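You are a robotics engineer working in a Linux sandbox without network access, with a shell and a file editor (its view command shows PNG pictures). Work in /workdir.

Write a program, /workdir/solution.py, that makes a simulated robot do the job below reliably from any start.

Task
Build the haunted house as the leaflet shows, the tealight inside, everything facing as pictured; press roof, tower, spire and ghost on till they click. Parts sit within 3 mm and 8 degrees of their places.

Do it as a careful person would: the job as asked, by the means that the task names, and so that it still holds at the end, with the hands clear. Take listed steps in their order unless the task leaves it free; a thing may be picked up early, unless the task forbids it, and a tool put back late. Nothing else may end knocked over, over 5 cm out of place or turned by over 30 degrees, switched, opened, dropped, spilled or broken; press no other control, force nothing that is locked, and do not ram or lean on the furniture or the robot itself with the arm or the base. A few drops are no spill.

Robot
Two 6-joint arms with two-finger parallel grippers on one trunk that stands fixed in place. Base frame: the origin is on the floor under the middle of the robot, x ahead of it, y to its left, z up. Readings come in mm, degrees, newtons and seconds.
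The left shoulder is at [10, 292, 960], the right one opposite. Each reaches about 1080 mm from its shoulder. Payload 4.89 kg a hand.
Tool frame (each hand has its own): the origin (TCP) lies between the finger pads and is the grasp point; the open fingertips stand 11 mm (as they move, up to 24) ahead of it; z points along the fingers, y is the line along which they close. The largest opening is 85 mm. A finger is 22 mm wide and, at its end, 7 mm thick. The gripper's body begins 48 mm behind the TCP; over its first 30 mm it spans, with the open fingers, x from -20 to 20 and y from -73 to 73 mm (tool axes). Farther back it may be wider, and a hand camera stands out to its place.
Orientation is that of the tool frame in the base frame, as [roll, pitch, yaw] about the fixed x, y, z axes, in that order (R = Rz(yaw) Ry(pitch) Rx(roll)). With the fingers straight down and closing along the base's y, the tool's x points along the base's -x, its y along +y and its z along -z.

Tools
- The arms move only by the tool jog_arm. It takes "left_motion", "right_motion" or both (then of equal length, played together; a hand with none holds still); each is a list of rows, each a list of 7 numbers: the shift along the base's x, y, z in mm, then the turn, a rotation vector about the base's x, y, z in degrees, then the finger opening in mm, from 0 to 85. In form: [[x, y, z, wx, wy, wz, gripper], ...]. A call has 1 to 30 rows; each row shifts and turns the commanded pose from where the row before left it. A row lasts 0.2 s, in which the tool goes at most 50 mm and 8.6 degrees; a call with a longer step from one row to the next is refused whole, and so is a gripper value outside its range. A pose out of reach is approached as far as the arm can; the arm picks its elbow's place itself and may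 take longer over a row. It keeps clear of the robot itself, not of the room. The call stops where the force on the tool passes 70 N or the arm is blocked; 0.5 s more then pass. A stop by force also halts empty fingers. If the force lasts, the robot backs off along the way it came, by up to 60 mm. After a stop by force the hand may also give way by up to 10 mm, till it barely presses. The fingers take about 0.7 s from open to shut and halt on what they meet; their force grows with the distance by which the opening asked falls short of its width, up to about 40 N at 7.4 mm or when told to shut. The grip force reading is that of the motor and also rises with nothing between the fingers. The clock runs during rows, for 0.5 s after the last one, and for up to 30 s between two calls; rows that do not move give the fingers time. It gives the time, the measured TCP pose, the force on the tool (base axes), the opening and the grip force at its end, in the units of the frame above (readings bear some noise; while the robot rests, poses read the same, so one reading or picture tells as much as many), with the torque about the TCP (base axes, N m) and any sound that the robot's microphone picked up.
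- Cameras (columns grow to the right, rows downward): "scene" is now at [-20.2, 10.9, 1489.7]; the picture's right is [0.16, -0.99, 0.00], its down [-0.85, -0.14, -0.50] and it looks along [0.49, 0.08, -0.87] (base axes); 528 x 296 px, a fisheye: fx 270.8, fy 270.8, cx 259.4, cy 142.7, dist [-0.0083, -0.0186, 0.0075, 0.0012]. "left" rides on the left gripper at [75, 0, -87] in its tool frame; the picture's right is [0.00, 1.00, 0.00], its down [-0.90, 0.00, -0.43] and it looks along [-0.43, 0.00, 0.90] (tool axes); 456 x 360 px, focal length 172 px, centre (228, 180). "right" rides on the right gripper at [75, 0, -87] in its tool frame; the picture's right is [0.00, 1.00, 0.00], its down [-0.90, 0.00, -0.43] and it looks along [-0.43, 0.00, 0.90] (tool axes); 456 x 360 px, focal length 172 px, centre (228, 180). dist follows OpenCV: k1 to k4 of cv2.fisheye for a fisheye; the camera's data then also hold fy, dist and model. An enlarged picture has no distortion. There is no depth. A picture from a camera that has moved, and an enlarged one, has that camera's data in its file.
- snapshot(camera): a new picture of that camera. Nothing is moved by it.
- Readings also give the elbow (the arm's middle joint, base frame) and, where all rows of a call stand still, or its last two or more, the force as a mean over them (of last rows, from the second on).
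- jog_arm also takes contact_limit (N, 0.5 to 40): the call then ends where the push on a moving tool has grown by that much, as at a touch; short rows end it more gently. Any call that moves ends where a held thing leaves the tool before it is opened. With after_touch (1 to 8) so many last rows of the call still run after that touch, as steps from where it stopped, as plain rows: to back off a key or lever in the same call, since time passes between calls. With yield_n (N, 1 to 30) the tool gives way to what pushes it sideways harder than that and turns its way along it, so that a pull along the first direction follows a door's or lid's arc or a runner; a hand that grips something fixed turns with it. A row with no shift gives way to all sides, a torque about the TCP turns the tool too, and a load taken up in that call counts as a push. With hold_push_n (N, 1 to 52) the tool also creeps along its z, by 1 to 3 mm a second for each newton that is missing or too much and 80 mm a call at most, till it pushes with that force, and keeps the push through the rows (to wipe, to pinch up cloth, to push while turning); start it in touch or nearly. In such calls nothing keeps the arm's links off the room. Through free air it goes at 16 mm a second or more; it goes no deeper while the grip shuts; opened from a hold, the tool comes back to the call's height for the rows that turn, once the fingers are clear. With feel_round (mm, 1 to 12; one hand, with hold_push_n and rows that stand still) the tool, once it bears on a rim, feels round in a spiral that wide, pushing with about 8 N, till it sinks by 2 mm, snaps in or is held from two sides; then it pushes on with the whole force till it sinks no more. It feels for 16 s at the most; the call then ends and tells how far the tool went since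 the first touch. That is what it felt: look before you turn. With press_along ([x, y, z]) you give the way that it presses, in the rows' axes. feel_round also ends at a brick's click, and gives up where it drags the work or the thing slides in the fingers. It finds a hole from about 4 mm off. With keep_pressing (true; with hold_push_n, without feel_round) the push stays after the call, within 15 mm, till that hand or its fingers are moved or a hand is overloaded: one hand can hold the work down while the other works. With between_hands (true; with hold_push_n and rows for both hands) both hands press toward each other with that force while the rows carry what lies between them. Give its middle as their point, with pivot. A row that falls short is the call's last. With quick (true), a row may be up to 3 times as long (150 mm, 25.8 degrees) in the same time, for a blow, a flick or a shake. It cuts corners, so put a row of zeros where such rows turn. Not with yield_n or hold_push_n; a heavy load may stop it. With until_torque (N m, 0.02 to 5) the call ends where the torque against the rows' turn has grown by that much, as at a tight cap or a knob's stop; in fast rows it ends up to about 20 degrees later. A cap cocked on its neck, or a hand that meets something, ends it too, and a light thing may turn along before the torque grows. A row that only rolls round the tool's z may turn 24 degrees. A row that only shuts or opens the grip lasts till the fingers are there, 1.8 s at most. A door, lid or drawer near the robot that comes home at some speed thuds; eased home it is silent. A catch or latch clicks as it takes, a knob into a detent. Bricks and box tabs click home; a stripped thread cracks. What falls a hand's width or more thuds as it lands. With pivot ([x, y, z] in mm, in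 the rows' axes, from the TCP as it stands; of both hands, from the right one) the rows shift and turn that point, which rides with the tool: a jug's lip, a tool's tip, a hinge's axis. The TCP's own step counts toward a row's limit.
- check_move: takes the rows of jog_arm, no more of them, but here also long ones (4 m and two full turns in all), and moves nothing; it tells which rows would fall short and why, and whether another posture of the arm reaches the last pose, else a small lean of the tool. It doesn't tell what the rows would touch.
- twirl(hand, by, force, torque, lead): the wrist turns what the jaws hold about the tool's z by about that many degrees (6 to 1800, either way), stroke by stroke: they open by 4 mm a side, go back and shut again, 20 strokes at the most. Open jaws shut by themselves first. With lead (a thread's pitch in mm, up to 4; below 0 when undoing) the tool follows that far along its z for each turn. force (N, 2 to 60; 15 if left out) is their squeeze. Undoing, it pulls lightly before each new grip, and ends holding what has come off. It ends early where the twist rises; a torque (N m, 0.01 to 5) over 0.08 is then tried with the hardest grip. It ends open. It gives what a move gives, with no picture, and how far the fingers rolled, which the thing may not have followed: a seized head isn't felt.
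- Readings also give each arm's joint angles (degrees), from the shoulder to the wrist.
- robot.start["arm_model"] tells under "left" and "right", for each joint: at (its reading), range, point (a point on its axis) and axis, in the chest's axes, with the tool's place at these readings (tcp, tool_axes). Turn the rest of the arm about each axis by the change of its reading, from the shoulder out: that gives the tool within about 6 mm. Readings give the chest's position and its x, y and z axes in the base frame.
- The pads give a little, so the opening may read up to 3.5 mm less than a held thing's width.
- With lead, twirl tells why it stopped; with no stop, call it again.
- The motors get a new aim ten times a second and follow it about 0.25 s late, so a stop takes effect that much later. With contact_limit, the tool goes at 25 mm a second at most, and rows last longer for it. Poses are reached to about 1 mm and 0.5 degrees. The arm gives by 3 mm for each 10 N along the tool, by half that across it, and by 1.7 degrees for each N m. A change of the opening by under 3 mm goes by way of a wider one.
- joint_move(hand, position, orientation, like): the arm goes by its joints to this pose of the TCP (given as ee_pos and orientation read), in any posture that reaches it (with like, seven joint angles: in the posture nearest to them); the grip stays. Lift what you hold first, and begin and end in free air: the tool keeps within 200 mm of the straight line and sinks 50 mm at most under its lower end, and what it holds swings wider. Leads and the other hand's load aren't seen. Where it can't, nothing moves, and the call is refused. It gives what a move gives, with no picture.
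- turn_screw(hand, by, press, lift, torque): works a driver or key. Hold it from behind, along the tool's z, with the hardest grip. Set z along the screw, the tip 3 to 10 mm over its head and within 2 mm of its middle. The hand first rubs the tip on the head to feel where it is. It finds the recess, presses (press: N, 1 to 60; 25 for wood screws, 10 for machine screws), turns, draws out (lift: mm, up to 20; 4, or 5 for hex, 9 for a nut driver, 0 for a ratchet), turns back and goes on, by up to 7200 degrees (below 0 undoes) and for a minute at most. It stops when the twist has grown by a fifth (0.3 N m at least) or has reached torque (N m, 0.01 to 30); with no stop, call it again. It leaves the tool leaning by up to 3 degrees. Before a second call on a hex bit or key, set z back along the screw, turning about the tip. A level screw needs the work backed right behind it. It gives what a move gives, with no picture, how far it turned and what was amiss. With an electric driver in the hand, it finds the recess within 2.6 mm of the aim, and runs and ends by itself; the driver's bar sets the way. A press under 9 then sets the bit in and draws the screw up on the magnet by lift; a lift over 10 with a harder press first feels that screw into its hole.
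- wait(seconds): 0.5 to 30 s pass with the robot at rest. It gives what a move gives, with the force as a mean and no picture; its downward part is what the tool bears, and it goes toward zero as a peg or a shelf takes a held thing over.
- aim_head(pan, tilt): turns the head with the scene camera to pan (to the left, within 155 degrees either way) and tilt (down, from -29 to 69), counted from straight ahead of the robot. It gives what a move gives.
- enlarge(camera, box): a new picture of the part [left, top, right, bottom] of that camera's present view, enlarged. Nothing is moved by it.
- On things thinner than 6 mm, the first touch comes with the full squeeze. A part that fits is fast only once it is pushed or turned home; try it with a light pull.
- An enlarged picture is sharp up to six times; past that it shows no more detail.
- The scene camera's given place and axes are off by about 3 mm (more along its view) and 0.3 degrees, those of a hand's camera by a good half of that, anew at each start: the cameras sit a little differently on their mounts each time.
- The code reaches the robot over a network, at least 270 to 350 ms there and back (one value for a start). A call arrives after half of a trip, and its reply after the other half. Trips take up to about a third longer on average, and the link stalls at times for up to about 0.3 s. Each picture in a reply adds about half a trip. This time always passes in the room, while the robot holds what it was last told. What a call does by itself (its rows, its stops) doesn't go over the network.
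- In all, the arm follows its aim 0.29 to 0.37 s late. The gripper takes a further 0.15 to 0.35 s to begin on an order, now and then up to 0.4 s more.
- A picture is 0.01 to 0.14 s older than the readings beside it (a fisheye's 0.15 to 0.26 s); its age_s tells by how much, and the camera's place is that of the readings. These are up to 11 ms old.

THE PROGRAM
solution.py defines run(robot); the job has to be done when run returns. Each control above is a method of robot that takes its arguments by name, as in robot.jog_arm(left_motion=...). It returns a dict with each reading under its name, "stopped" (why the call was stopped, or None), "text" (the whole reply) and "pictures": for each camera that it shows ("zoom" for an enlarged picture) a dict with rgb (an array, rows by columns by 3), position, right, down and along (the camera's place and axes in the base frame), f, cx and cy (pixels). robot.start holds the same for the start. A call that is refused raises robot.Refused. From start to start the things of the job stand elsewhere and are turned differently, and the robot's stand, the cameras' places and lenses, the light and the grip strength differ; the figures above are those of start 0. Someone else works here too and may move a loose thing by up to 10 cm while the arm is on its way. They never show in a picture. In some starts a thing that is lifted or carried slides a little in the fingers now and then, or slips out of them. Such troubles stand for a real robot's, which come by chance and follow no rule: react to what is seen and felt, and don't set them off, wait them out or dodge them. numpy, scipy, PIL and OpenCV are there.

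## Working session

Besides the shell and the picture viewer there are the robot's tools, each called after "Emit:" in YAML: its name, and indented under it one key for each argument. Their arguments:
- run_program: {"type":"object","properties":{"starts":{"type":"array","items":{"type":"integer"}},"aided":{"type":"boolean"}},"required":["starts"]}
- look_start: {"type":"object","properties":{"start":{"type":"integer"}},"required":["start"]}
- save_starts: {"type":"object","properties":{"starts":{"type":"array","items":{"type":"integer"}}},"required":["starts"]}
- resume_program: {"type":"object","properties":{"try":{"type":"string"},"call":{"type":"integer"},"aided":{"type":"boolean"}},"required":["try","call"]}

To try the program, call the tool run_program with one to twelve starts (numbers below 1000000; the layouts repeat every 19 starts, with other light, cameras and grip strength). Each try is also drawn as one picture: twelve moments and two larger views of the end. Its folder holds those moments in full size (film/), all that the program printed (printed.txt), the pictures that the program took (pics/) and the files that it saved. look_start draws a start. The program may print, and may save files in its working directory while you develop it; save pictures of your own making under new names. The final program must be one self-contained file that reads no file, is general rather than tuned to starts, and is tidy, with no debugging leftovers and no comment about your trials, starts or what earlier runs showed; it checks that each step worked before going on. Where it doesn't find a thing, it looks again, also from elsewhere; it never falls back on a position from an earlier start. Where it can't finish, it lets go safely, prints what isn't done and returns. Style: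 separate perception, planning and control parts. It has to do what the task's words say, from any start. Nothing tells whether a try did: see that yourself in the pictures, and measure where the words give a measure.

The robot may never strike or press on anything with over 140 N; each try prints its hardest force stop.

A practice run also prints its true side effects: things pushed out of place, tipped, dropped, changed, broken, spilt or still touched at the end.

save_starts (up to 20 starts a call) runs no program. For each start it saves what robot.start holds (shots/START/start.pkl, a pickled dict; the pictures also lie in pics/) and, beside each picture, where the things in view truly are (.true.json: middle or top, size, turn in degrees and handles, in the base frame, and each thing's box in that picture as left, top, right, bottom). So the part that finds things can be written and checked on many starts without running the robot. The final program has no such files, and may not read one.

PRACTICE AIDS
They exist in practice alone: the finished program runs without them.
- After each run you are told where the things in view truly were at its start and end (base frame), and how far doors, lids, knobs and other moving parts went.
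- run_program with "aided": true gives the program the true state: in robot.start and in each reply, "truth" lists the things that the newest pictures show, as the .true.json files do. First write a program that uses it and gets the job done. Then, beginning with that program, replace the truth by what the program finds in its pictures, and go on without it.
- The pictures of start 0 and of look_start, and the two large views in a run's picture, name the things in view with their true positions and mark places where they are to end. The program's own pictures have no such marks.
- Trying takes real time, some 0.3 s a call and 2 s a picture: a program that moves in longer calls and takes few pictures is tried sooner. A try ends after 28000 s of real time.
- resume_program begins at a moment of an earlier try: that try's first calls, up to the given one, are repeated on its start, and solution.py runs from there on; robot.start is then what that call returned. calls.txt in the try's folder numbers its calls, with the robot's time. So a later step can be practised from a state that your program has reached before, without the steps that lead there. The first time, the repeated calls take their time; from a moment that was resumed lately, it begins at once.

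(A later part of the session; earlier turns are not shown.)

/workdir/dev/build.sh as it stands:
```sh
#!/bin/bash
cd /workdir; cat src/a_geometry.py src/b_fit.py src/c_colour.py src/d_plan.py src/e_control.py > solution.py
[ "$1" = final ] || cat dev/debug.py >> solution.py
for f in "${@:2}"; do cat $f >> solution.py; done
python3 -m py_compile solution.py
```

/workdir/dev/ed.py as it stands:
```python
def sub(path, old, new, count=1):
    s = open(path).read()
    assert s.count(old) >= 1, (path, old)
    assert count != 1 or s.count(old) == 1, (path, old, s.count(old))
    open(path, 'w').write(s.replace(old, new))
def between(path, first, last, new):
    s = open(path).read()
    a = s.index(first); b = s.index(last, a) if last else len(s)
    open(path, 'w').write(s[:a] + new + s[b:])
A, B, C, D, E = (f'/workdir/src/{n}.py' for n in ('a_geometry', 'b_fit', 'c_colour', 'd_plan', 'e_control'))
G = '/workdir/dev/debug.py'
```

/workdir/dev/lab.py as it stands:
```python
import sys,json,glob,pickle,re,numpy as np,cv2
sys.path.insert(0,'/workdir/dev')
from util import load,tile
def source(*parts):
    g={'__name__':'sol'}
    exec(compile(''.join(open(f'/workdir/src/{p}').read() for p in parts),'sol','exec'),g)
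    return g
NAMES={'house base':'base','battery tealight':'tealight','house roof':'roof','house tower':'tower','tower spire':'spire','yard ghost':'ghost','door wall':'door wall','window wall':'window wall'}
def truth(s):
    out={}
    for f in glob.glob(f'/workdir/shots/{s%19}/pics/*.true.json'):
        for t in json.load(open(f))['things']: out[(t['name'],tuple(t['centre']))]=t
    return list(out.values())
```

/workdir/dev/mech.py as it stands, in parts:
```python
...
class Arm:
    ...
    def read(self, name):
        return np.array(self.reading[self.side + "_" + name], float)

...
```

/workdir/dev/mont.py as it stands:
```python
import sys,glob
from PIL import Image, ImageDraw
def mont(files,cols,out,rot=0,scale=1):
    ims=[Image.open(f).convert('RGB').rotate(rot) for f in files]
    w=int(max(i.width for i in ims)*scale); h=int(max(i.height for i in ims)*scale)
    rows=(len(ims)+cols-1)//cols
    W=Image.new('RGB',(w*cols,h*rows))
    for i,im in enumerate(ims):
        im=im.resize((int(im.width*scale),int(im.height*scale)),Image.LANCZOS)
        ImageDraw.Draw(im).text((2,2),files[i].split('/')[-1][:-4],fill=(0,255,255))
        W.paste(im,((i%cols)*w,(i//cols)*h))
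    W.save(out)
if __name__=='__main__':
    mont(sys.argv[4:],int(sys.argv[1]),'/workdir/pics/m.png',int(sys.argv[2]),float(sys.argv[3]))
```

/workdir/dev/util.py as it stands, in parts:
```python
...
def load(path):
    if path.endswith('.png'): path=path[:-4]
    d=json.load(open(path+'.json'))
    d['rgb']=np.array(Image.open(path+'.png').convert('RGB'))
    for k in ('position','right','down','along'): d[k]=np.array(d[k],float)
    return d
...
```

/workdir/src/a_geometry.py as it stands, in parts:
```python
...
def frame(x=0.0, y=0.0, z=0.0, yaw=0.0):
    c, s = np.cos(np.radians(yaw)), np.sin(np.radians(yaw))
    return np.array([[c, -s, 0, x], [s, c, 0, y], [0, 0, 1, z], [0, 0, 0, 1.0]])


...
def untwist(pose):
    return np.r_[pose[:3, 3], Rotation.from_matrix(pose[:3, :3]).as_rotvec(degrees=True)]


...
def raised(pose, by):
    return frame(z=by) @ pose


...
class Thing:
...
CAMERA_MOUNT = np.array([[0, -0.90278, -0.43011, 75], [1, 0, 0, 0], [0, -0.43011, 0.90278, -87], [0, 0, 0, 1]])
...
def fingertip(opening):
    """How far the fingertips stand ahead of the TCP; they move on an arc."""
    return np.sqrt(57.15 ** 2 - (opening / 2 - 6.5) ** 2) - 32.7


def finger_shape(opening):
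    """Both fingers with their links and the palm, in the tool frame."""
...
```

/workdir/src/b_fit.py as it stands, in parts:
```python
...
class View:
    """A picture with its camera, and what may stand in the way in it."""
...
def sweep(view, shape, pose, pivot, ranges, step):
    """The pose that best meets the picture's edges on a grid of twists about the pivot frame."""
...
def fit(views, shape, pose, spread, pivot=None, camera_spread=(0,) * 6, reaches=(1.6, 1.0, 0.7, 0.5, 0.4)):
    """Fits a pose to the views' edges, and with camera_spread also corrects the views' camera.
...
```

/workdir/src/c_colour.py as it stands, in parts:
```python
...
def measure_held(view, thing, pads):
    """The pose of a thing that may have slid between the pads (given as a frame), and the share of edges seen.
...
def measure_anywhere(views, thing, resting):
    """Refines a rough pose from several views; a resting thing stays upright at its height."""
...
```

View /workdir/runs/029_start53/film.png

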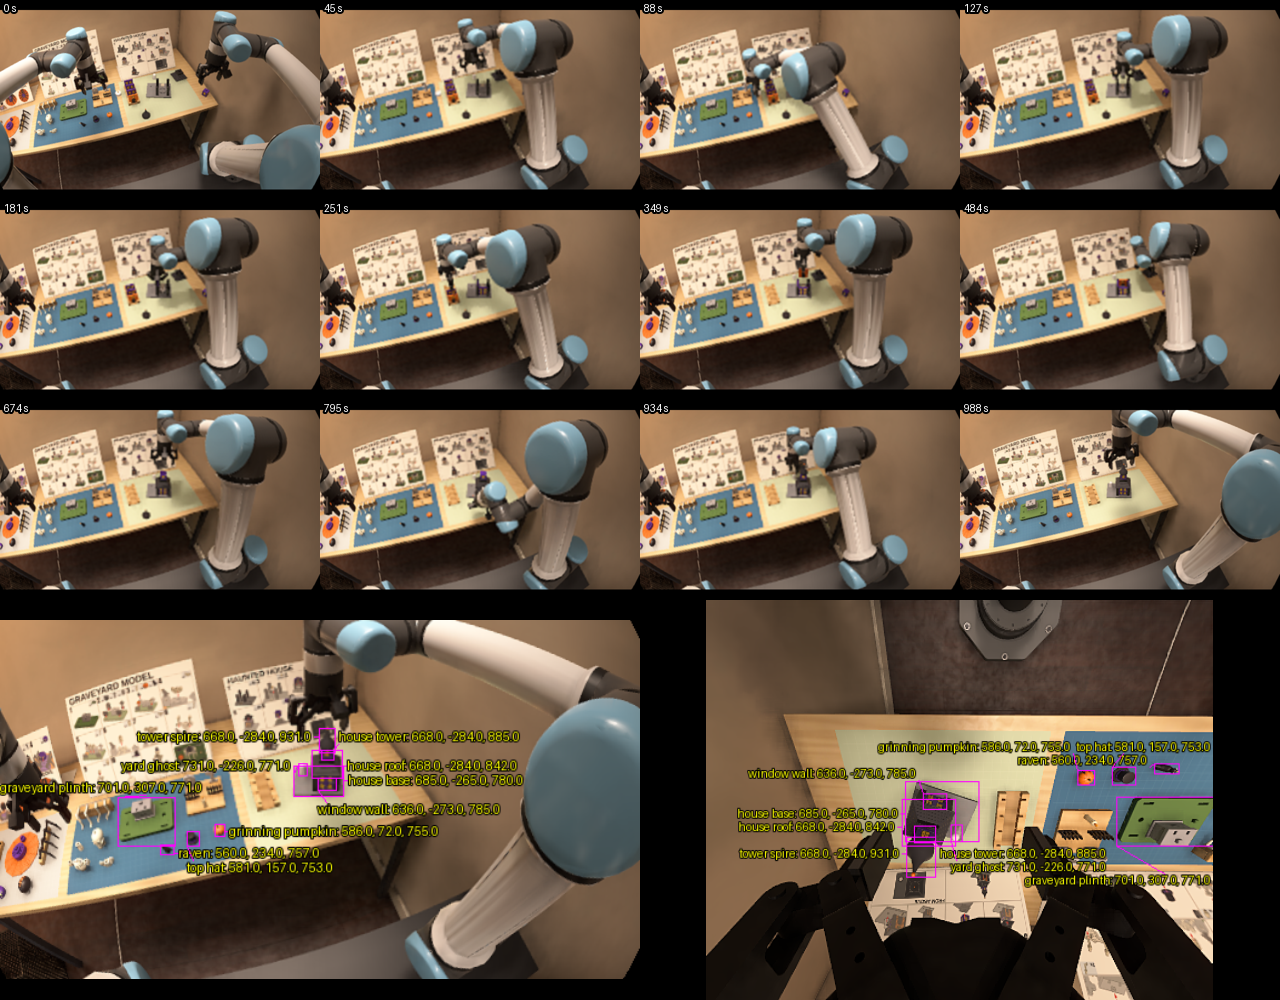

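```bash
cd /workdir && awk '/===== ghost/{f=1} f' runs/028_start51/log.txt | cut -c1-260 | grep -v "plan seat"; ls runs/028_start51/*.jpg | tail -14; cat dev/t22.py
```

```text
===== ghost 585.2
  rest ghost [786.8 -173.5 739.7 yaw 23.1 tilt 0.0] share 0.95 moved [1.95, 0.27, 0.0] 13.77 ov073 []
  face [0.0, 0.0, 0.0, 0.0, 0.0, 0.0, 0.0]
  rest ghost [786.7 -172.1 739.7 yaw 24.4 tilt 0.0] share 0.79 moved [-0.12, 1.43, 0.0] 1.32 ov074 []
  face [0.22, 0.0, 0.0, 0.0, 0.0, 0.0, 0.0]
  rest ghost [785.3 -172.4 739.7 yaw 24.5 tilt 0.0] share 0.91 moved [-1.4, -0.33, 0.0] 0.09 ov075 []
  face [5.32, 23.01, 4.77, 0.0, 0.0, 0.0, 0.0]
  rest ghost [786.1 -171.9 739.7 yaw 75.3 tilt 0.0] share 0.87 moved [0.87, 0.54, 0.0] -0.62 ov076 []
    jog 631.2 {'contact_limit': 5} [787.8 -166.4 778.6 yaw 85.4 tilt 0.3] [0.3, -0.1, 0.4] 42.0  []
  rest ghost [786.2 -171.7 739.7 yaw 75.5 tilt 0.0] share 0.85 moved [0.1, 0.18, 0.0] 0.22 ov077 []
    aligned [0.09, 0.05, 0.19] [-0.3, 0.03, 0.39]
  fit take_hold [786.5 -171.7 739.7 yaw 75.2 tilt 0.0] share 0.81 change [0.04, -0.27, 0.0, 0.0, 0.0, -0.27] ov078
  route 0.3s [[786.0, -163.0, 983.0], [908.0, -319.0, 983.0]]
    resync 646.3 [0.43, -1.73, -0.24] [0.11, 0.14, -0.14]
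  held ghost share 0.49 slid [0.16, -0.32, 4.67, -0.06, 0.96, -0.01] ov079 [901.74, -319.88, 962.74] []
  rest base [853.0 -284.8 739.7 yaw -5.6 tilt 0.0] share 1.0 moved [0.52, -0.12, 0.0] -0.15 ov080 []
    jog 661.2 {'contact_limit': 5} [908.2 -319.2 865.2 yaw 4.0 tilt 1.2] [1.0, -0.5, 0.7] 23.4  []
    jog 665.4 {'contact_limit': 5} [908.8 -318.7 818.3 yaw 4.0 tilt 1.2] [-0.2, 0.2, -0.2] 23.4  []
  held ghost share 0.62 slid [0.01, -0.06, 0.02, -0.04, -0.05, -0.01] ov081 [902.64, -319.72, 796.85] []
  rest base [853.3 -284.8 739.7 yaw -5.5 tilt 0.0] share 0.88 moved [0.34, 0.0, 0.0] 0.14 ov082 []
    jog 670.8 {'contact_limit': 5} [908.8 -318.5 805.0 yaw 4.0 tilt 1.2] [-0.2, -0.2, -0.7] 23.4  []
    aligned [-0.54, 0.1, -0.21] [-0.11, 0.26, -0.27]
    jog 681.5 {'contact_limit': 5} [908.2 -317.7 797.7 yaw 4.4 tilt 1.6] [0.2, -0.8, 2.1] 23.4 TOUCH []
    jog 686.1 {'hold_push_n': 10, 'feel_round': 4, 'press_along': [0, 0, -1]} [909.0 -318.1 790.0 yaw 3.7 tilt 2.0] [0.2, 0.2, 1.2] 23.4 TOUCH ['the right tool went since the first touch: [0.9, -0.2, -7.9]', 'heard: snap', 'stopped in row 4 (right hand): it sa
  release clicked True []
  rest base [851.8 -284.5 739.7 yaw -5.6 tilt 0.0] share 0.96 moved [-1.56, 0.24, 0.0] -0.18 ov083 []
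  fit is_there [901.2 -318.9 750.2 yaw -4.3 tilt 0.5] share 0.63 change [0.56, 0.63, 0.56, 0.42, -0.33, 1.36] ov084
runs/028_start51/ov071_base.jpg
runs/028_start51/ov072_is_there.jpg
runs/028_start51/ov073_ghost.jpg
runs/028_start51/ov074_ghost.jpg
runs/028_start51/ov075_ghost.jpg
runs/028_start51/ov076_ghost.jpg
runs/028_start51/ov077_ghost.jpg
runs/028_start51/ov078_take_hold.jpg
runs/028_start51/ov079_held_ghost.jpg
runs/028_start51/ov080_base.jpg
runs/028_start51/ov081_held_ghost.jpg
runs/028_start51/ov082_base.jpg
runs/028_start51/ov083_base.jpg
runs/028_start51/ov084_is_there.jpg
from lab import *
import time,collections
G=source('a_geometry.py','b_fit.py','c_colour.py')
if len(sys.argv)>1: exec(open(sys.argv[1]).read(),G)
globals().update({k:v for k,v in G.items() if k!='__name__'})
W={'tealight':37.5,'window wall':4.8,'door wall':4.8,'roof':44,'tower':34,'spire':47.5,'ghost':24}
D=pickle.load(open('/workdir/dev/held.pkl','rb')); rng=np.random.default_rng(0); res=collections.defaultdict(list); t0=time.time(); n=0
D=[d for d in D if len(sys.argv)<3 or sys.argv[2] in d[2]]
for run,ov,name,f,corr,prior,centre,truth_,slid in D:
    v=View(load(f),corr); tool=v.given@inv(CAMERA_MOUNT); v.occluders=[Thing('fingers',tool,finger_shape(W[name]))]
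    pads=tool@frame(z=fingertip(W[name])-6); th=Thing(name,prior)
    p,sh=measure_held(v,th,pads); mv=untwist(inv(pads)@p@inv(prior)@pads)
    if norm(apply(p,th.centre)-centre)>1.2: print('differs from log',run,ov,name,mv.round(1),round(sh,2),(apply(p,th.centre)-centre).round(1))
    if norm(mv[:3])>1.2: continue
    for k in range(2):
        d=np.array([rng.normal(0,.5),0,rng.uniform(2,11),0,rng.normal(0,1.0),0])
        q=raised(pads@twist(-d*[1,1,0,1,1,1])@inv(pads)@p,d[2])
        r,_=measure_held(v,th.at(q),pads); n+=1
        res[name].append((norm(r[:2,3]-p[:2,3]),abs(r[2,3]-p[2,3])))
for k,e in res.items():
    e=np.array(e); print(k,len(e),'xy>1',(e[:,0]>1).mean().round(2),'z>2',(e[:,1]>2).mean().round(2),'median',np.median(e,0).round(2))
print('s per call',(time.time()-t0)/(n+len(D)))
```

```bash
cd /workdir && python3 dev/mont.py 3 180 1.0 runs/028_start51/ov07[6-9]*.jpg runs/028_start51/ov081*.jpg runs/028_start51/ov084*.jpg; ls runs/028_start51/pics | tail -12; cat dev/t21.py
```

```text
373_zoom.json
373_zoom.png
374_zoom.json
374_zoom.png
389_zoom.json
389_zoom.png
390_zoom.json
390_zoom.png
394_right.json
394_right.png
395_scene.json
395_scene.png
# collect held views: (run, ov, name, picture file, correction, pose as gripped carried along, logged centre, truth)
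from lab import *
globals().update({k:v for k,v in source('a_geometry.py','b_fit.py','c_colour.py').items() if k!='__name__'})
out=[]
for run in sorted(glob.glob('/workdir/runs/02[2-47]_*')):
    try: L=open(run+'/log.txt').read().split('\n')
    except: continue
    files=sorted(glob.glob(run+'/pics/*zoom.png'))
    small=lambda im: cv2.resize(im,(40,32),interpolation=cv2.INTER_AREA).astype(float)
    S=np.array([small((255*(cv2.imread(f)/255.)**.7).astype(np.uint8)) for f in files])
    def pic(ov):
        im=small(cv2.imread(glob.glob(f'{run}/{ov}_*')[0])); return files[np.abs(S-im).mean((1,2,3)).argmin()]
    corr=sight=None
    for l in L:
        if l.startswith('calibrated'): corr=twist(np.array(eval(re.search(r'\[.*?\]',l).group(0))))
        m=re.search(r'fit take_hold \[(\S+) (\S+) (\S+) yaw (\S+) tilt (\S+)\].*(ov\d+)',l)
        if m:
            x,y,z,yaw,tilt=map(float,m.groups()[:5]); sight=None
            if tilt<1: sight=inv(View(load(pic(m.group(6))),corr).pose)@frame(x,y,z,yaw)
        m=re.search(r'held (.*) share (\S+) slid (\[.*?\]) (ov\d+) (\[.*?\]) (.*)',l)
        if m and sight is not None:
            f=pic(m.group(4)); out.append((run[14:],m.group(4),m.group(1),f,corr,View(load(f),corr).pose@sight,np.array(eval(m.group(5))),eval(m.group(6)),eval(m.group(3))))
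pickle.dump(out,open('/workdir/dev/held.pkl','wb')); print(len(out))
for r in out:
    if r[7]:
        e=r[6]-r[7][0][0]
        if np.abs(e).max()>1.8: print(r[:3],e.round(1),r[8])
```

View /workdir/pics/m.png

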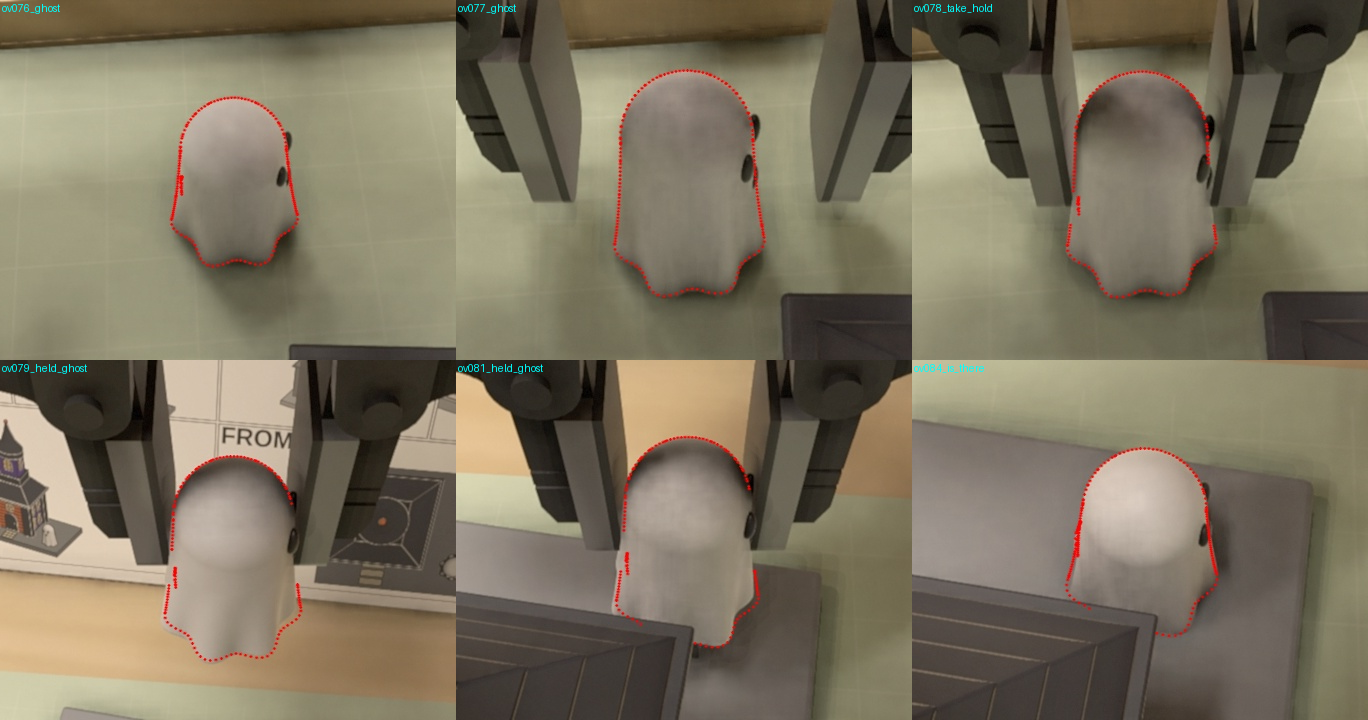

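```bash
cd /workdir && export OMP_NUM_THREADS=1 OPENBLAS_NUM_THREADS=1; ls runs/028_start51 | grep -v '^ov'; cat runs/028_start51/printed.txt | head; cd dev; sed -i "s#runs/02\[2-47\]_\*#runs/0[23][0-9]_*#; s#    small=lambda#    if not files: continue\n    small=lambda#" t21.py; python3 t21.py
cat > t27.py <<'EOF'
from lab import *
G=source('a_geometry.py','b_fit.py','c_colour.py')
globals().update({k:v for k,v in G.items() if k!='__name__'})
D=[d for d in pickle.load(open('/workdir/dev/held.pkl','rb')) if d[2]=='ghost']
for run,ov,name,f,corr,prior,centre,truth_,slid in D:
    v=View(load(f),corr); tool=v.given@inv(CAMERA_MOUNT); v.occluders=[Thing('fingers',tool,finger_shape(24))]
    pads=tool@frame(z=fingertip(24)-6); th=Thing(name,prior)
    p,sh=measure_held(v,th,pads); mv=untwist(inv(pads)@p@inv(prior)@pads)
    q,s2=fit([v],th.shape,p,(1,1,1,2,2,4),pads); m2=untwist(inv(pads)@q@inv(prior)@pads)
    print(run,ov,mv.round(1),round(sh,2),m2.round(1),round(s2,2),'foot',(q[:3,3]-p[:3,3]).round(1))
EOF
python3 t27.py
```

```text
calls.txt
film
film.png
log.txt
pics
printed.txt
solution.py
The haunted house is built.
170
028_start48 ov076 [0.1 0.  0.  0.  0.1 0. ] 0.88 [ 0.2  0.1  0.1 -0.   0.7 -0.7] 0.92 foot [ 0.  -0.3  0. ]
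028_start48 ov078 [-0.1  0.   0.9  0.1  1.9 -0.1] 0.82 [-0.1  0.1  0.9  0.2  1.8 -0.8] 0.83 foot [0.1 0.  0. ]
028_start49 ov080 [ 0.   0.  -0.  -0.1  0.  -0.1] 0.96 [ 0.1  0.1 -0.  -0.3  0.1 -0.8] 0.96 foot [0.1 0.1 0. ]
028_start49 ov082 [ 0.1  0.   0.  -0.  -0.  -0. ] 0.81 [ 0.3  0.1 -0.2 -0.2 -0.2 -0.4] 0.82 foot [0.  0.1 0.2]
028_start51 ov079 [ 0.1  0.   4.9 -0.1  0.9  0. ] 0.46 [ 0.2 -0.1  4.6 -1.6  0.8 -0.2] 0.62 foot [-0.1  0.4  0.3]
028_start51 ov081 [ 0.2  0.3 10.  -0.  -0.6  0. ] 0.55 [ 0.7  0.6  9.8 -1.4  0.   1.4] 0.42 foot [-0.8  0.8  0.2]
028_start52 ov077 [ 0.   0.1 -0.1  0.   0.2 -0. ] 0.98 [ 0.1  0.2 -0.2  0.   0.6 -0. ] 0.98 foot [-0.1  0.2  0. ]
028_start52 ov079 [ 0.   0.1 -0.1 -0.   0.2  0. ] 0.98 [ 0.1  0.2 -0.2 -0.1  0.6 -0.2] 0.97 foot [-0.1  0.2  0. ]
028_start54 ov156 [ 0.  -0.1  0.3  0.1  1.2 -0. ] 0.95 [ 0.2 -0.1  0.2  0.4  1.4 -0.5] 0.91 foot [ 0.1 -0.2  0.1]
028_start54 ov158 [ 0.1 -0.1  0.1  0.   0.8 -0.1] 0.91 [ 0.3 -0.1  0.   0.3  1.2 -0.8] 0.95 foot [ 0.1 -0.3  0.1]
028_start55 ov080 [ 0.  -0.   0.  -0.1  0.   0. ] 0.98 [ 0.   0.   0.1 -0.3  0.2 -0.1] 0.98 foot [-0.1  0.1 -0. ]
028_start55 ov082 [ 0.1 -0.   0.  -0.1  0.   0.1] 0.9 [ 0.2 -0.1 -0.1 -0.3  0.   0.3] 0.9 foot [-0.1 -0.   0.1]
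028_start56 ov091 [ 0.1  0.1  0.  -0.   0.1  0. ] 0.95 [ 0.2  0.1  0.1 -0.4  0.6  0.2] 0.96 foot [-0.2 -0.2 -0. ]
028_start56 ov093 [ 0.1  0.1  0.  -0.1  0.1  0. ] 0.96 [ 0.2  0.1 -0.  -0.4  0.6  0.2] 0.97 foot [-0.2 -0.2  0. ]
029_start50 ov075 [-0.   0.   0.  -0.1  0.  -0.1] 0.94 [-0.   0.1  0.  -0.2  0.2 -0.4] 0.94 foot [-0.   0.1 -0. ]
029_start50 ov081 [-0.1 -0.  -0.2  0.   0.2  0. ] 0.88 [ 0.  -0.  -0.3 -0.1  0.5 -0.1] 0.88 foot [0.  0.2 0.1]
029_start50 ov083 [-0.1 -0.  -0.2 -0.   0.2  0. ] 0.92 [ 0.   0.1 -0.3 -0.2  0.8 -0.3] 0.92 foot [0.1 0.3 0.1]
029_start53 ov110 [-0.  -0.  -0.1 -0.   0.1 -0. ] 0.98 [-0.1  0.  -0.  -0.2  0.5 -0.4] 0.96 foot [-0.1 -0.1 -0. ]
029_start53 ov112 [ 0.  -0.1 -0.   0.   0.1  0. ] 0.84 [ 0.1 -0.1  0.   0.   0.5 -0.1] 0.89 foot [-0.1 -0.2  0. ]
029_start57 ov092 [ 0.1  0.  -0.   0.1  0.1 -0. ] 0.89 [ 0.2  0.  -0.1  0.2  0.4 -0.1] 0.9 foot [-0.2 -0.1  0.1]
029_start57 ov094 [0.1 0.  0.  0.1 0.  0. ] 0.82 [ 0.4 -0.  -0.3  0.3  0.2  0.1] 0.83 foot [-0.4 -0.2  0.3]
029_start58 ov077 [-0.  -0.  -0.1 -0.   0.1  0.1] 0.93 [ 0.1  0.1 -0.1 -0.2  0.5  1.7] 1.0 foot [-0.2 -0.2  0. ]
029_start58 ov079 [-0.1 -0.  -0.1 -0.   0.1  0. ] 0.84 [ 0.1  0.1 -0.1 -0.4  0.9  1.5] 0.97 foot [-0.3 -0.3 -0. ]
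029_start59 ov081 [-0.3 -0.2 -0.4 -0.1  0.1  0.3] 0.66 [ 0.4 -0.1 -1.  -0.6  1.1  0.3] 0.71 foot [-1.3  0.3  0.2]
029_start59 ov087 [ 0.2  0.1  0.1 -0.1  0.9 -0. ] 0.97 [ 0.4  0.1 -0.1 -0.4  1.1 -0.5] 0.98 foot [ 0.1 -0.2  0.1]
029_start59 ov089 [ 0.2  0.1  0.2 -0.1  1.2 -0. ] 1.0 [ 0.3  0.1  0.1 -0.4  1.2 -0.5] 1.0 foot [ 0.  -0.2  0.1]
029_start60 ov075 [ 0.1 -0.1  0.1 -0.  -0.   0.1] 0.91 [ 0.3 -0.3 -0.   0.2  0.2  1.3] 0.96 foot [ 0.  -0.2  0.1]
029_start60 ov077 [ 0.1 -0.1  0.1  0.  -0.   0. ] 0.82 [ 0.2 -0.3  0.1  0.2  0.3  1.7] 0.87 foot [ 0.  -0.2  0. ]
```

```bash
cd /workdir/dev && export OMP_NUM_THREADS=1 OPENBLAS_NUM_THREADS=1; cat > t27.py <<'EOF'
from lab import *
G=source('a_geometry.py','b_fit.py','c_colour.py')
globals().update({k:v for k,v in G.items() if k!='__name__'})
D=[d for d in pickle.load(open('/workdir/dev/held.pkl','rb')) if d[2]=='ghost']
for run,ov,name,f,corr,prior,centre,truth_,slid in D:
    v=View(load(f),corr); tool=v.given@inv(CAMERA_MOUNT); v.occluders=[Thing('fingers',tool,finger_shape(24))]
    pads=tool@frame(z=fingertip(24)-6); th=Thing(name,prior)
    p,sh=measure_held(v,th,pads); mv=untwist(inv(pads)@p@inv(prior)@pads)
    R=[]
    for yaw in (0,-6,6):
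        q,s2=fit([v],th.shape,p@frame(yaw=yaw),(1.5,1,1.5,3,3,4),pads); R.append((round(s2,2),untwist(inv(pads)@q@inv(prior)@pads).round(1).tolist()))
    print(run,ov,mv.round(1),round(sh,2),*R)
EOF
python3 t27.py | cut -c1-230
```

```text
028_start48 ov076 [0.1 0.  0.  0.  0.1 0. ] 0.88 (np.float64(0.92), [0.2, 0.1, 0.2, -0.1, 0.8, -0.7]) (np.float64(0.81), [0.1, -0.3, 0.2, 0.3, 0.6, 2.3]) (np.float64(0.9), [0.2, 0.3, 0.2, -0.2, 0.8, -2.3])
028_start48 ov078 [-0.1  0.   0.9  0.1  1.9 -0.1] 0.82 (np.float64(0.83), [-0.1, 0.1, 0.8, 0.2, 1.7, -0.7]) (np.float64(0.76), [-0.2, -0.6, 0.8, 1.0, 1.1, 4.5]) (np.float64(0.76), [0.3, 0.6, 0.7, -0.2, 2.4, -4.9])
028_start49 ov080 [ 0.   0.  -0.  -0.1  0.  -0.1] 0.96 (np.float64(0.96), [0.1, 0.1, -0.1, -0.3, 0.1, -0.8]) (np.float64(0.97), [0.0, -0.1, 0.0, -0.1, 0.1, 1.0]) (np.float64(0.96), [0.1, 0.3, -0.1, -0.4, 0.1, -2.1])
028_start49 ov082 [ 0.1  0.   0.  -0.  -0.  -0. ] 0.81 (np.float64(0.82), [0.4, 0.1, -0.4, -0.2, -0.4, -0.4]) (np.float64(0.78), [0.2, -0.5, -0.4, 0.2, -1.1, 4.3]) (np.float64(0.8), [0.5, 0.5, -0.3, -0.7, 0.1, -3.4])
028_start51 ov079 [ 0.1  0.   4.9 -0.1  0.9  0. ] 0.46 (np.float64(0.66), [0.3, 0.0, 4.4, -1.7, 0.6, -0.8]) (np.float64(0.61), [0.4, -0.9, 4.6, -0.9, 1.3, 5.7]) (np.float64(0.87), [0.6, 1.0, 4.2, -2.6, 0.7, -7.1])
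028_start51 ov081 [ 0.2  0.3 10.  -0.  -0.6  0. ] 0.55 (np.float64(0.47), [0.9, 0.6, 9.5, -1.5, 0.2, 1.2]) (np.float64(0.5), [0.5, -0.1, 9.6, -0.8, -0.4, 6.6]) (np.float64(0.45), [-0.1, 1.5, 9.6, -0.8, -2.0, -7.3])
028_start52 ov077 [ 0.   0.1 -0.1  0.   0.2 -0. ] 0.98 (np.float64(0.98), [0.1, 0.2, -0.2, 0.0, 0.6, -0.0]) (np.float64(0.97), [0.1, 0.1, -0.1, 0.4, 0.7, 1.7]) (np.float64(0.98), [0.1, 0.2, -0.2, -0.2, 0.6, -1.4])
028_start52 ov079 [ 0.   0.1 -0.1 -0.   0.2  0. ] 0.98 (np.float64(0.97), [0.1, 0.2, -0.1, -0.1, 0.6, -0.2]) (np.float64(0.98), [0.1, 0.1, -0.1, 0.2, 0.6, 1.5]) (np.float64(0.98), [0.1, 0.2, -0.2, -0.4, 0.5, -1.7])
028_start54 ov156 [ 0.  -0.1  0.3  0.1  1.2 -0. ] 0.95 (np.float64(0.92), [0.2, -0.1, 0.2, 0.4, 1.4, -0.5]) (np.float64(0.95), [0.2, -0.3, 0.1, 1.0, 1.3, 2.3]) (np.float64(0.93), [0.3, 0.0, 0.1, -0.2, 1.5, -2.9])
028_start54 ov158 [ 0.1 -0.1  0.1  0.   0.8 -0.1] 0.91 (np.float64(0.94), [0.3, -0.1, 0.0, 0.4, 1.2, -0.8]) (np.float64(0.86), [0.3, -0.3, -0.0, 1.0, 1.0, 2.1]) (np.float64(0.94), [0.3, 0.0, -0.0, -0.0, 1.1, -2.5])
028_start55 ov080 [ 0.  -0.   0.  -0.1  0.   0. ] 0.98 (np.float64(0.98), [0.0, 0.0, 0.1, -0.3, 0.2, -0.2]) (np.float64(0.97), [-0.0, -0.3, 0.1, -0.1, 0.2, 1.9]) (np.float64(0.98), [0.0, 0.3, 0.1, -0.4, 0.1, -1.8])
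028_start55 ov082 [ 0.1 -0.   0.  -0.1  0.   0.1] 0.9 (np.float64(0.9), [0.3, -0.1, -0.2, -0.3, -0.1, 0.3]) (np.float64(0.86), [0.1, -0.6, -0.2, 0.1, -0.4, 3.5]) (np.float64(0.88), [0.4, 0.5, -0.3, -0.7, 0.3, -3.1])
028_start56 ov091 [ 0.1  0.1  0.  -0.   0.1  0. ] 0.95 (np.float64(0.96), [0.2, 0.1, 0.1, -0.4, 0.7, 0.1]) (np.float64(0.94), [0.1, 0.0, 0.1, 0.1, 0.6, 2.5]) (np.float64(0.95), [0.1, 0.2, 0.1, -0.8, 0.6, -1.9])
028_start56 ov093 [ 0.1  0.1  0.  -0.1  0.1  0. ] 0.96 (np.float64(0.97), [0.2, 0.1, 0.0, -0.4, 0.7, 0.2]) (np.float64(0.97), [0.2, 0.1, 0.0, -0.1, 0.7, 1.8]) (np.float64(0.96), [0.2, 0.2, -0.0, -0.8, 0.5, -1.7])
029_start50 ov075 [-0.   0.   0.  -0.1  0.  -0.1] 0.94 (np.float64(0.94), [-0.0, 0.1, 0.0, -0.2, 0.2, -0.4]) (np.float64(0.88), [-0.1, -0.3, 0.0, -0.7, -0.1, 2.1]) (np.float64(0.92), [0.0, 0.2, 0.0, 0.1, 0.2, -1.5])
029_start50 ov081 [-0.1 -0.  -0.2  0.   0.2  0. ] 0.88 (np.float64(0.89), [0.1, -0.0, -0.3, -0.1, 0.5, -0.1]) (np.float64(0.89), [0.0, -0.1, -0.3, 0.2, 0.5, 2.0]) (np.float64(0.87), [0.1, 0.1, -0.3, -0.5, 0.6, -1.9])
029_start50 ov083 [-0.1 -0.  -0.2 -0.   0.2  0. ] 0.92 (np.float64(0.93), [-0.0, 0.1, -0.3, -0.2, 0.9, -0.4]) (np.float64(0.92), [-0.1, -0.1, -0.3, 0.2, 0.9, 1.8]) (np.float64(0.91), [-0.0, 0.1, -0.3, -0.4, 0.9, -1.7])
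029_start53 ov110 [-0.  -0.  -0.1 -0.   0.1 -0. ] 0.98 (np.float64(0.95), [-0.1, 0.0, 0.1, -0.2, 0.6, -0.4]) (np.float64(0.92), [-0.2, -0.2, 0.2, -0.1, 0.7, 1.6]) (np.float64(0.91), [-0.1, 0.3, 0.1, -0.5, 0.7, -2.5])
029_start53 ov112 [ 0.  -0.1 -0.   0.   0.1  0. ] 0.84 (np.float64(0.91), [0.1, -0.0, 0.1, -0.0, 0.6, -0.2]) (np.float64(0.84), [-0.0, -0.6, 0.1, 0.6, 0.3, 4.0]) (np.float64(0.85), [0.3, 0.4, -0.0, -0.4, 1.1, -4.0])
029_start57 ov092 [ 0.1  0.  -0.   0.1  0.1 -0. ] 0.89 (np.float64(0.9), [0.3, 0.0, -0.2, 0.2, 0.3, -0.1]) (np.float64(0.84), [0.3, -0.4, -0.1, 0.6, 0.5, 2.6]) (np.float64(0.88), [0.2, 0.3, -0.1, 0.1, 0.2, -2.3])
029_start57 ov094 [0.1 0.  0.  0.1 0.  0. ] 0.82 (np.float64(0.83), [0.6, -0.0, -0.6, 0.3, -0.1, 0.1]) (np.float64(0.8), [0.4, -0.6, -0.6, 0.7, -0.9, 4.3]) (np.float64(0.77), [0.7, 0.6, -0.4, -0.3, 0.6, -3.7])
029_start58 ov077 [-0.  -0.  -0.1 -0.   0.1  0.1] 0.93 (np.float64(1.0), [0.1, 0.1, -0.1, -0.2, 0.5, 1.7]) (np.float64(1.0), [0.1, 0.0, -0.1, 0.0, 0.5, 3.1]) (np.float64(0.9), [0.0, 0.2, -0.1, -1.2, 0.2, -3.3])
029_start58 ov079 [-0.1 -0.  -0.1 -0.   0.1  0. ] 0.84 (np.float64(0.97), [0.0, 0.1, -0.1, -0.4, 1.0, 1.5]) (np.float64(0.97), [0.0, 0.1, -0.1, -0.1, 0.9, 3.3]) (np.float64(0.89), [-0.0, 0.2, -0.1, -1.4, 0.7, -3.1])
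029_start59 ov081 [-0.3 -0.2 -0.4 -0.1  0.1  0.3] 0.66 (np.float64(0.85), [1.2, -0.2, -1.7, -0.4, 1.2, 0.2]) (np.float64(0.75), [1.2, -0.4, -1.6, 2.0, 1.6, 3.0]) (np.float64(0.78), [1.0, 0.1, -1.5, -2.6, 0.9, -2.4])
029_start59 ov087 [ 0.2  0.1  0.1 -0.1  0.9 -0. ] 0.97 (np.float64(0.97), [0.4, 0.1, -0.1, -0.4, 1.0, -0.5]) (np.float64(0.98), [0.4, 0.1, -0.1, -0.1, 1.0, 1.1]) (np.float64(0.99), [0.4, 0.2, -0.1, -0.6, 1.0, -1.7])
029_start59 ov089 [ 0.2  0.1  0.2 -0.1  1.2 -0. ] 1.0 (np.float64(1.0), [0.3, 0.1, 0.0, -0.4, 1.1, -0.6]) (np.float64(0.99), [0.4, 0.0, -0.0, -0.2, 1.1, 1.0]) (np.float64(1.0), [0.3, 0.2, 0.0, -0.6, 1.1, -1.9])
029_start60 ov075 [ 0.1 -0.1  0.1 -0.  -0.   0.1] 0.91 (np.float64(0.96), [0.3, -0.3, -0.1, 0.2, 0.1, 1.3]) (np.float64(0.95), [0.3, -0.5, -0.0, 0.3, 0.1, 3.1]) (np.float64(0.8), [0.3, 0.5, -0.2, -0.4, -0.1, -3.5])
029_start60 ov077 [ 0.1 -0.1  0.1  0.  -0.   0. ] 0.82 (np.float64(0.87), [0.2, -0.3, 0.1, 0.2, 0.3, 1.6]) (np.float64(0.91), [0.2, -0.7, 0.1, 0.5, 0.2, 4.1]) (np.float64(0.72), [0.4, 0.6, 0.1, -0.3, 0.8, -4.9])
```

```bash
cd /workdir && export OMP_NUM_THREADS=1 OPENBLAS_NUM_THREADS=1; rm -rf old/src_029; cp -r src old/src_029; python3 - <<'EOF'
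exec(open('/workdir/dev/ed.py').read())
between(C,'def measure_held(','def measure_anywhere(','''def measure_held(view, thing, pads):
    """The pose of a thing that may have slid between the pads (given as a frame), and the share of edges seen.

    The simplest reading wins unless another is clearly better: no slide, then one up or down, then any slide.
    The ghost may also have rolled on its folds.
    """
    def likeliest(guesses):
        readings = [(fit([view], thing.shape, pose, spread, pads), doubt) for pose, spread, doubt in guesses]
        return max(readings, key=lambda reading: reading[0][1] - reading[1])[0]

    firm, upright = (0.3, 0.6, 0.3, 0.3, 0.4, 0.7), (0.6, 0.6, 1.5, 0.3, 1.5, 0.7)
    free, rolling = (2, 0.6, 2, 0.3, 3, 0.7), (1.5, 1, 1.5, 3, 3, 4)
    slid = sweep(view, thing.shape, thing.pose, pads, (12, 0, 12, 0, 20, 0), 1.0)
    sunk = [sweep(view, thing.shape, raised(thing.pose, -by), pads, (0, 0, 2, 0, 3, 0), 0.5) for by in (-3, 4, 8, 12)]
    pose, share = likeliest([(thing.pose, firm, 0), (slid, free, 0.17)] + [(guess, upright, 0.07) for guess in sunk])
    if thing.name != "ghost":
        return pose, share
    rolled = [(pose @ frame(yaw=yaw), rolling, doubt) for yaw, doubt in ((0, 0.08), (-7, 0.13), (7, 0.13))]
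    return likeliest([(pose, firm, 0)] + rolled)


''')
EOF
awk 'length>120' src/*.py; cd dev; python3 t22.py /dev/null ghost; cat t26.py; cat cases.py | head -60
```

```text
differs from log 028_start51 ov081 ghost [ 0.2  0.4 10.  -0.1 -0.6 -0. ] 0.56 [-0.   0.8 -5.4]
differs from log 029_start59 ov081 ghost [ 1.2 -0.2 -1.7 -0.4  1.2  0.2] 0.85 [-1.9  0.   0.4]
ghost 50 xy>1 0.0 z>2 0.0 median [0.17 0.45]
s per call 0.30229659875233966
from t13b import *
def case(seed,ST):
    rng=np.random.default_rng(seed); s=seed%19; sc,pl=scene_of(s); step=ST[seed%len(ST)]
    for i in range(step+1):
        th=max((t for t in sc.loose if t.name==LEAFLET[i][0]),key=lambda t:t.middle[0])
        if i<step: sc.seat(th,i)
    a,b=th.middle,apply(sc.base.pose@LEAFLET[step][1],[0,0,0]); skin=th.shape.skin(6); plate=rng.random()<0.35 and th.name!='roof'
    room=lambda P: room_around(apply(P,skin),sc.obstacles(th))
    while True:
        P=np.eye(4); P[:3,:3]=Rotation.random(random_state=rng).as_matrix(); P=settle(th,P)
        if tilt_of(P)<20: continue
        for _ in range(20):
            c=apply(sc.base.pose,[rng.uniform(30,70),rng.uniform(-50,50),0]) if plate else a+rng.random()*(b-a)+rng.normal(0,35,3)
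            Q=frame(*(c-apply(P,th.centre))[:2],10.7*plate)@P; d=frame(*ring(1,0,36)[rng.integers(36)]); k=0
            if room(Q)<0.5 or not sc.bench.in_reach(c): continue
            while k<(40 if plate else 120) and room(d@Q)>0.5: Q=d@Q; k+=1
            if k<(40 if plate else 120):
                th.pose=Q; near=min(sc.obstacles(th),key=lambda t:room_around(apply(raised(d@Q,.3),skin),[t]))
                return sc,pl,th,step,('plate ' if plate else '')+near.name
if __name__=='__main__':
  for seed in eval(sys.argv[1]):
    sc,pl,th,step,near=case(seed,eval(sys.argv[2])); t0=time.time()
    p=pl.to_mat(th) or pl.to_mat(th,may_lie=lambda g:True)
    print(seed,th.name,round(tilt_of(th.pose)),near,p and f'w{p.grasp.width} lean {tilt_of(p.grasp.tool@DOWN):.0f} rest {tilt_of(p.goal):.0f}' or 'FAIL',f'{time.time()-t0:.0f}s',flush=True)
from t5 import *
def matcher(run):
    P=pics(run); small=np.array([cv2.resize((255*(cv2.imread(f)/255.)**0.7),(38,30),interpolation=cv2.INTER_AREA) for f in P])
    def m(ov):
        im=cv2.resize(cv2.imread(glob.glob(f'/workdir/runs/{run}/{ov}_*')[0]).astype(float),(38,30),interpolation=cv2.INTER_AREA)
        return P[np.median(np.abs(small-im).reshape(len(P),-1),axis=1).argmin()]
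    return m
if __name__=='__main__':
  out=[]
  for run in [r.split('/')[-1] for r in sorted(glob.glob('/workdir/runs/01[5-9]_*')+glob.glob('/workdir/runs/0[2-9]*')) if 'calibrated' in open(r+'/log.txt').read()]:
    m=matcher(run); B,C=calib(run)
    for l in open(f'/workdir/runs/{run}/log.txt'):
        r=re.match(r'  rest (.*?) \[(\S+) (\S+) (\S+) yaw (\S+) tilt 0.0\] share (\S+) .* (ov\d+) (.*)',l)
        if r and eval(r.group(8)):
            c,yaw,tilt=eval(r.group(8))[0]; p=list(map(float,r.groups()[1:5]))
            if norm(np.array(c[:2])-p[:2])<3 and tilt==0 and abs(c[2]-{'ghost':761}.get(r.group(1),c[2]))<1: out.append((run,r.group(1),m(r.group(7)),C,p,(c,yaw),float(r.group(6))))
  pickle.dump(out,open('/tmp/cases.pkl','wb')); print(len(out))
```

```bash
cd /workdir && export OMP_NUM_THREADS=1 OPENBLAS_NUM_THREADS=1; dev/build.sh dev; cd dev; timeout 500 python3 t26.py "range(16)" "[5]"; cat t13b.py
```

```text
0 roof 121 rack w44 lean 30 rest 40 1s
1 roof 121 spire FAIL 3s
2 roof 156 wall FAIL 1s
3 roof 156 spire FAIL 1s
4 roof 121 base FAIL 1s
5 roof 121 spire w44 lean 45 rest 40 1s
6 roof 156 wall FAIL 1s
7 roof 72 base w44 lean 30 rest 0 2s
8 roof 121 base FAIL 2s
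9 roof 121 base FAIL 3s
10 roof 121 tower FAIL 1s
11 roof 156 tower FAIL 2s
12 roof 72 rack w44 lean 20 rest 0 1s
13 roof 121 tower FAIL 2s
14 roof 121 leaflet FAIL 3s
15 roof 121 ghost FAIL 3s
from t4 import *
COM={'tealight':10,'roof':20,'tower':19,'spire':13,'ghost':17,'window wall':35,'door wall':35}
def settle(th,pose):
    """drop onto the table: tip over hull facets till stable"""
    V=th.shape.vertices(); com=np.array([0,0,COM[th.name]]); H=ConvexHull(V)
    d=pose[:3,:3].T@[0,0,-1.]
    for _ in range(4000):
        v=V[np.argmax(V@d)]-com; g=v-(v@d)*d; d=unit(d-0.004*unit(g))
    n=H.equations[np.argmax(H.equations[:,:3]@d),:3]
    w=pose[:3,:3]@n; ax=np.cross(w,[0,0,-1]); ang=np.degrees(np.arccos(np.clip(-w[2],-1,1)))
    c=apply(pose,com); P=frame(*c)@turn(*unit(ax)*ang)@frame(*-c)@pose
    return raised(P,740-th.at(P).vertices[:,2].min())
if __name__=='__main__':
  for seed in range(int(sys.argv[1]),int(sys.argv[2])):
    rng=np.random.default_rng(seed); s=seed%19; sc,pl=scene_of(s); ST=eval(sys.argv[3]) if len(sys.argv)>3 else [0,1,3,4,5,6,7,8,2]; step=ST[seed%len(ST)]
    for i in range(step+1):
        th=max((t for t in sc.loose if t.name==LEAFLET[i][0]),key=lambda t:t.middle[0])
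        if i<step: sc.seat(th,i)
    a,b=th.middle,apply(sc.base.pose@LEAFLET[step][1],[0,0,0])
    while True:
        P=np.eye(4); P[:3,:3]=Rotation.random(random_state=rng).as_matrix(); P[:3,3]=a+rng.random()*(b-a)+rng.normal(0,35,3)
        th.pose=settle(th,P)
        if tilt_of(th.pose)>20 and room_around(apply(th.pose,th.shape.skin(8)),sc.obstacles(th))>0.5 and sc.bench.in_reach(th.middle): break
    room=room_around(apply(th.pose,th.shape.skin(8)),sc.obstacles(th))
    o=f'{seed} L{s} {th.name} tilt {tilt_of(th.pose):.0f} at {(th.middle[:2]-sc.bench.middle).round()} room {room:.0f}:'; t0=time.time()
    for k in range(5):
        p=pl.plan(th,LEAFLET[step][1] if th.name!='ghost' or tilt_of(th.pose)<5 else None)
        if not p: o+=' FAIL'; break
        if p.final: o+=f' ok {tilt_of(p.grasp.tool@DOWN):.0f}>{tilt_of(p.goal@inv(th.pose)@p.grasp.tool@DOWN):.0f} z{p.goal[2,3]:.0f}'; break
        T2=p.goal@inv(th.pose)@p.grasp.tool
        o+=f' ({tilt_of(p.grasp.tool@DOWN):.0f}>{tilt_of(T2@DOWN):.0f} rest {tilt_of(p.goal):.0f}'
        old=th.pose; th.pose=raised(old,6)
        o+=')' if pl.route(raised(p.grasp.tool,6),raised(T2,20),p.grasp.width,th) else ' NOROUTE)'
        th.pose=settle(th,p.goal); o+=f' @{th.middle[:2].round()} top {th.pose[:2,2].round(1)} room {room_around(th.middle[None],sc.obstacles(th),most=200):.0f}'
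    else: o+=' LOOP'
    print(o,f'{time.time()-t0:.0f}s',flush=True)
```

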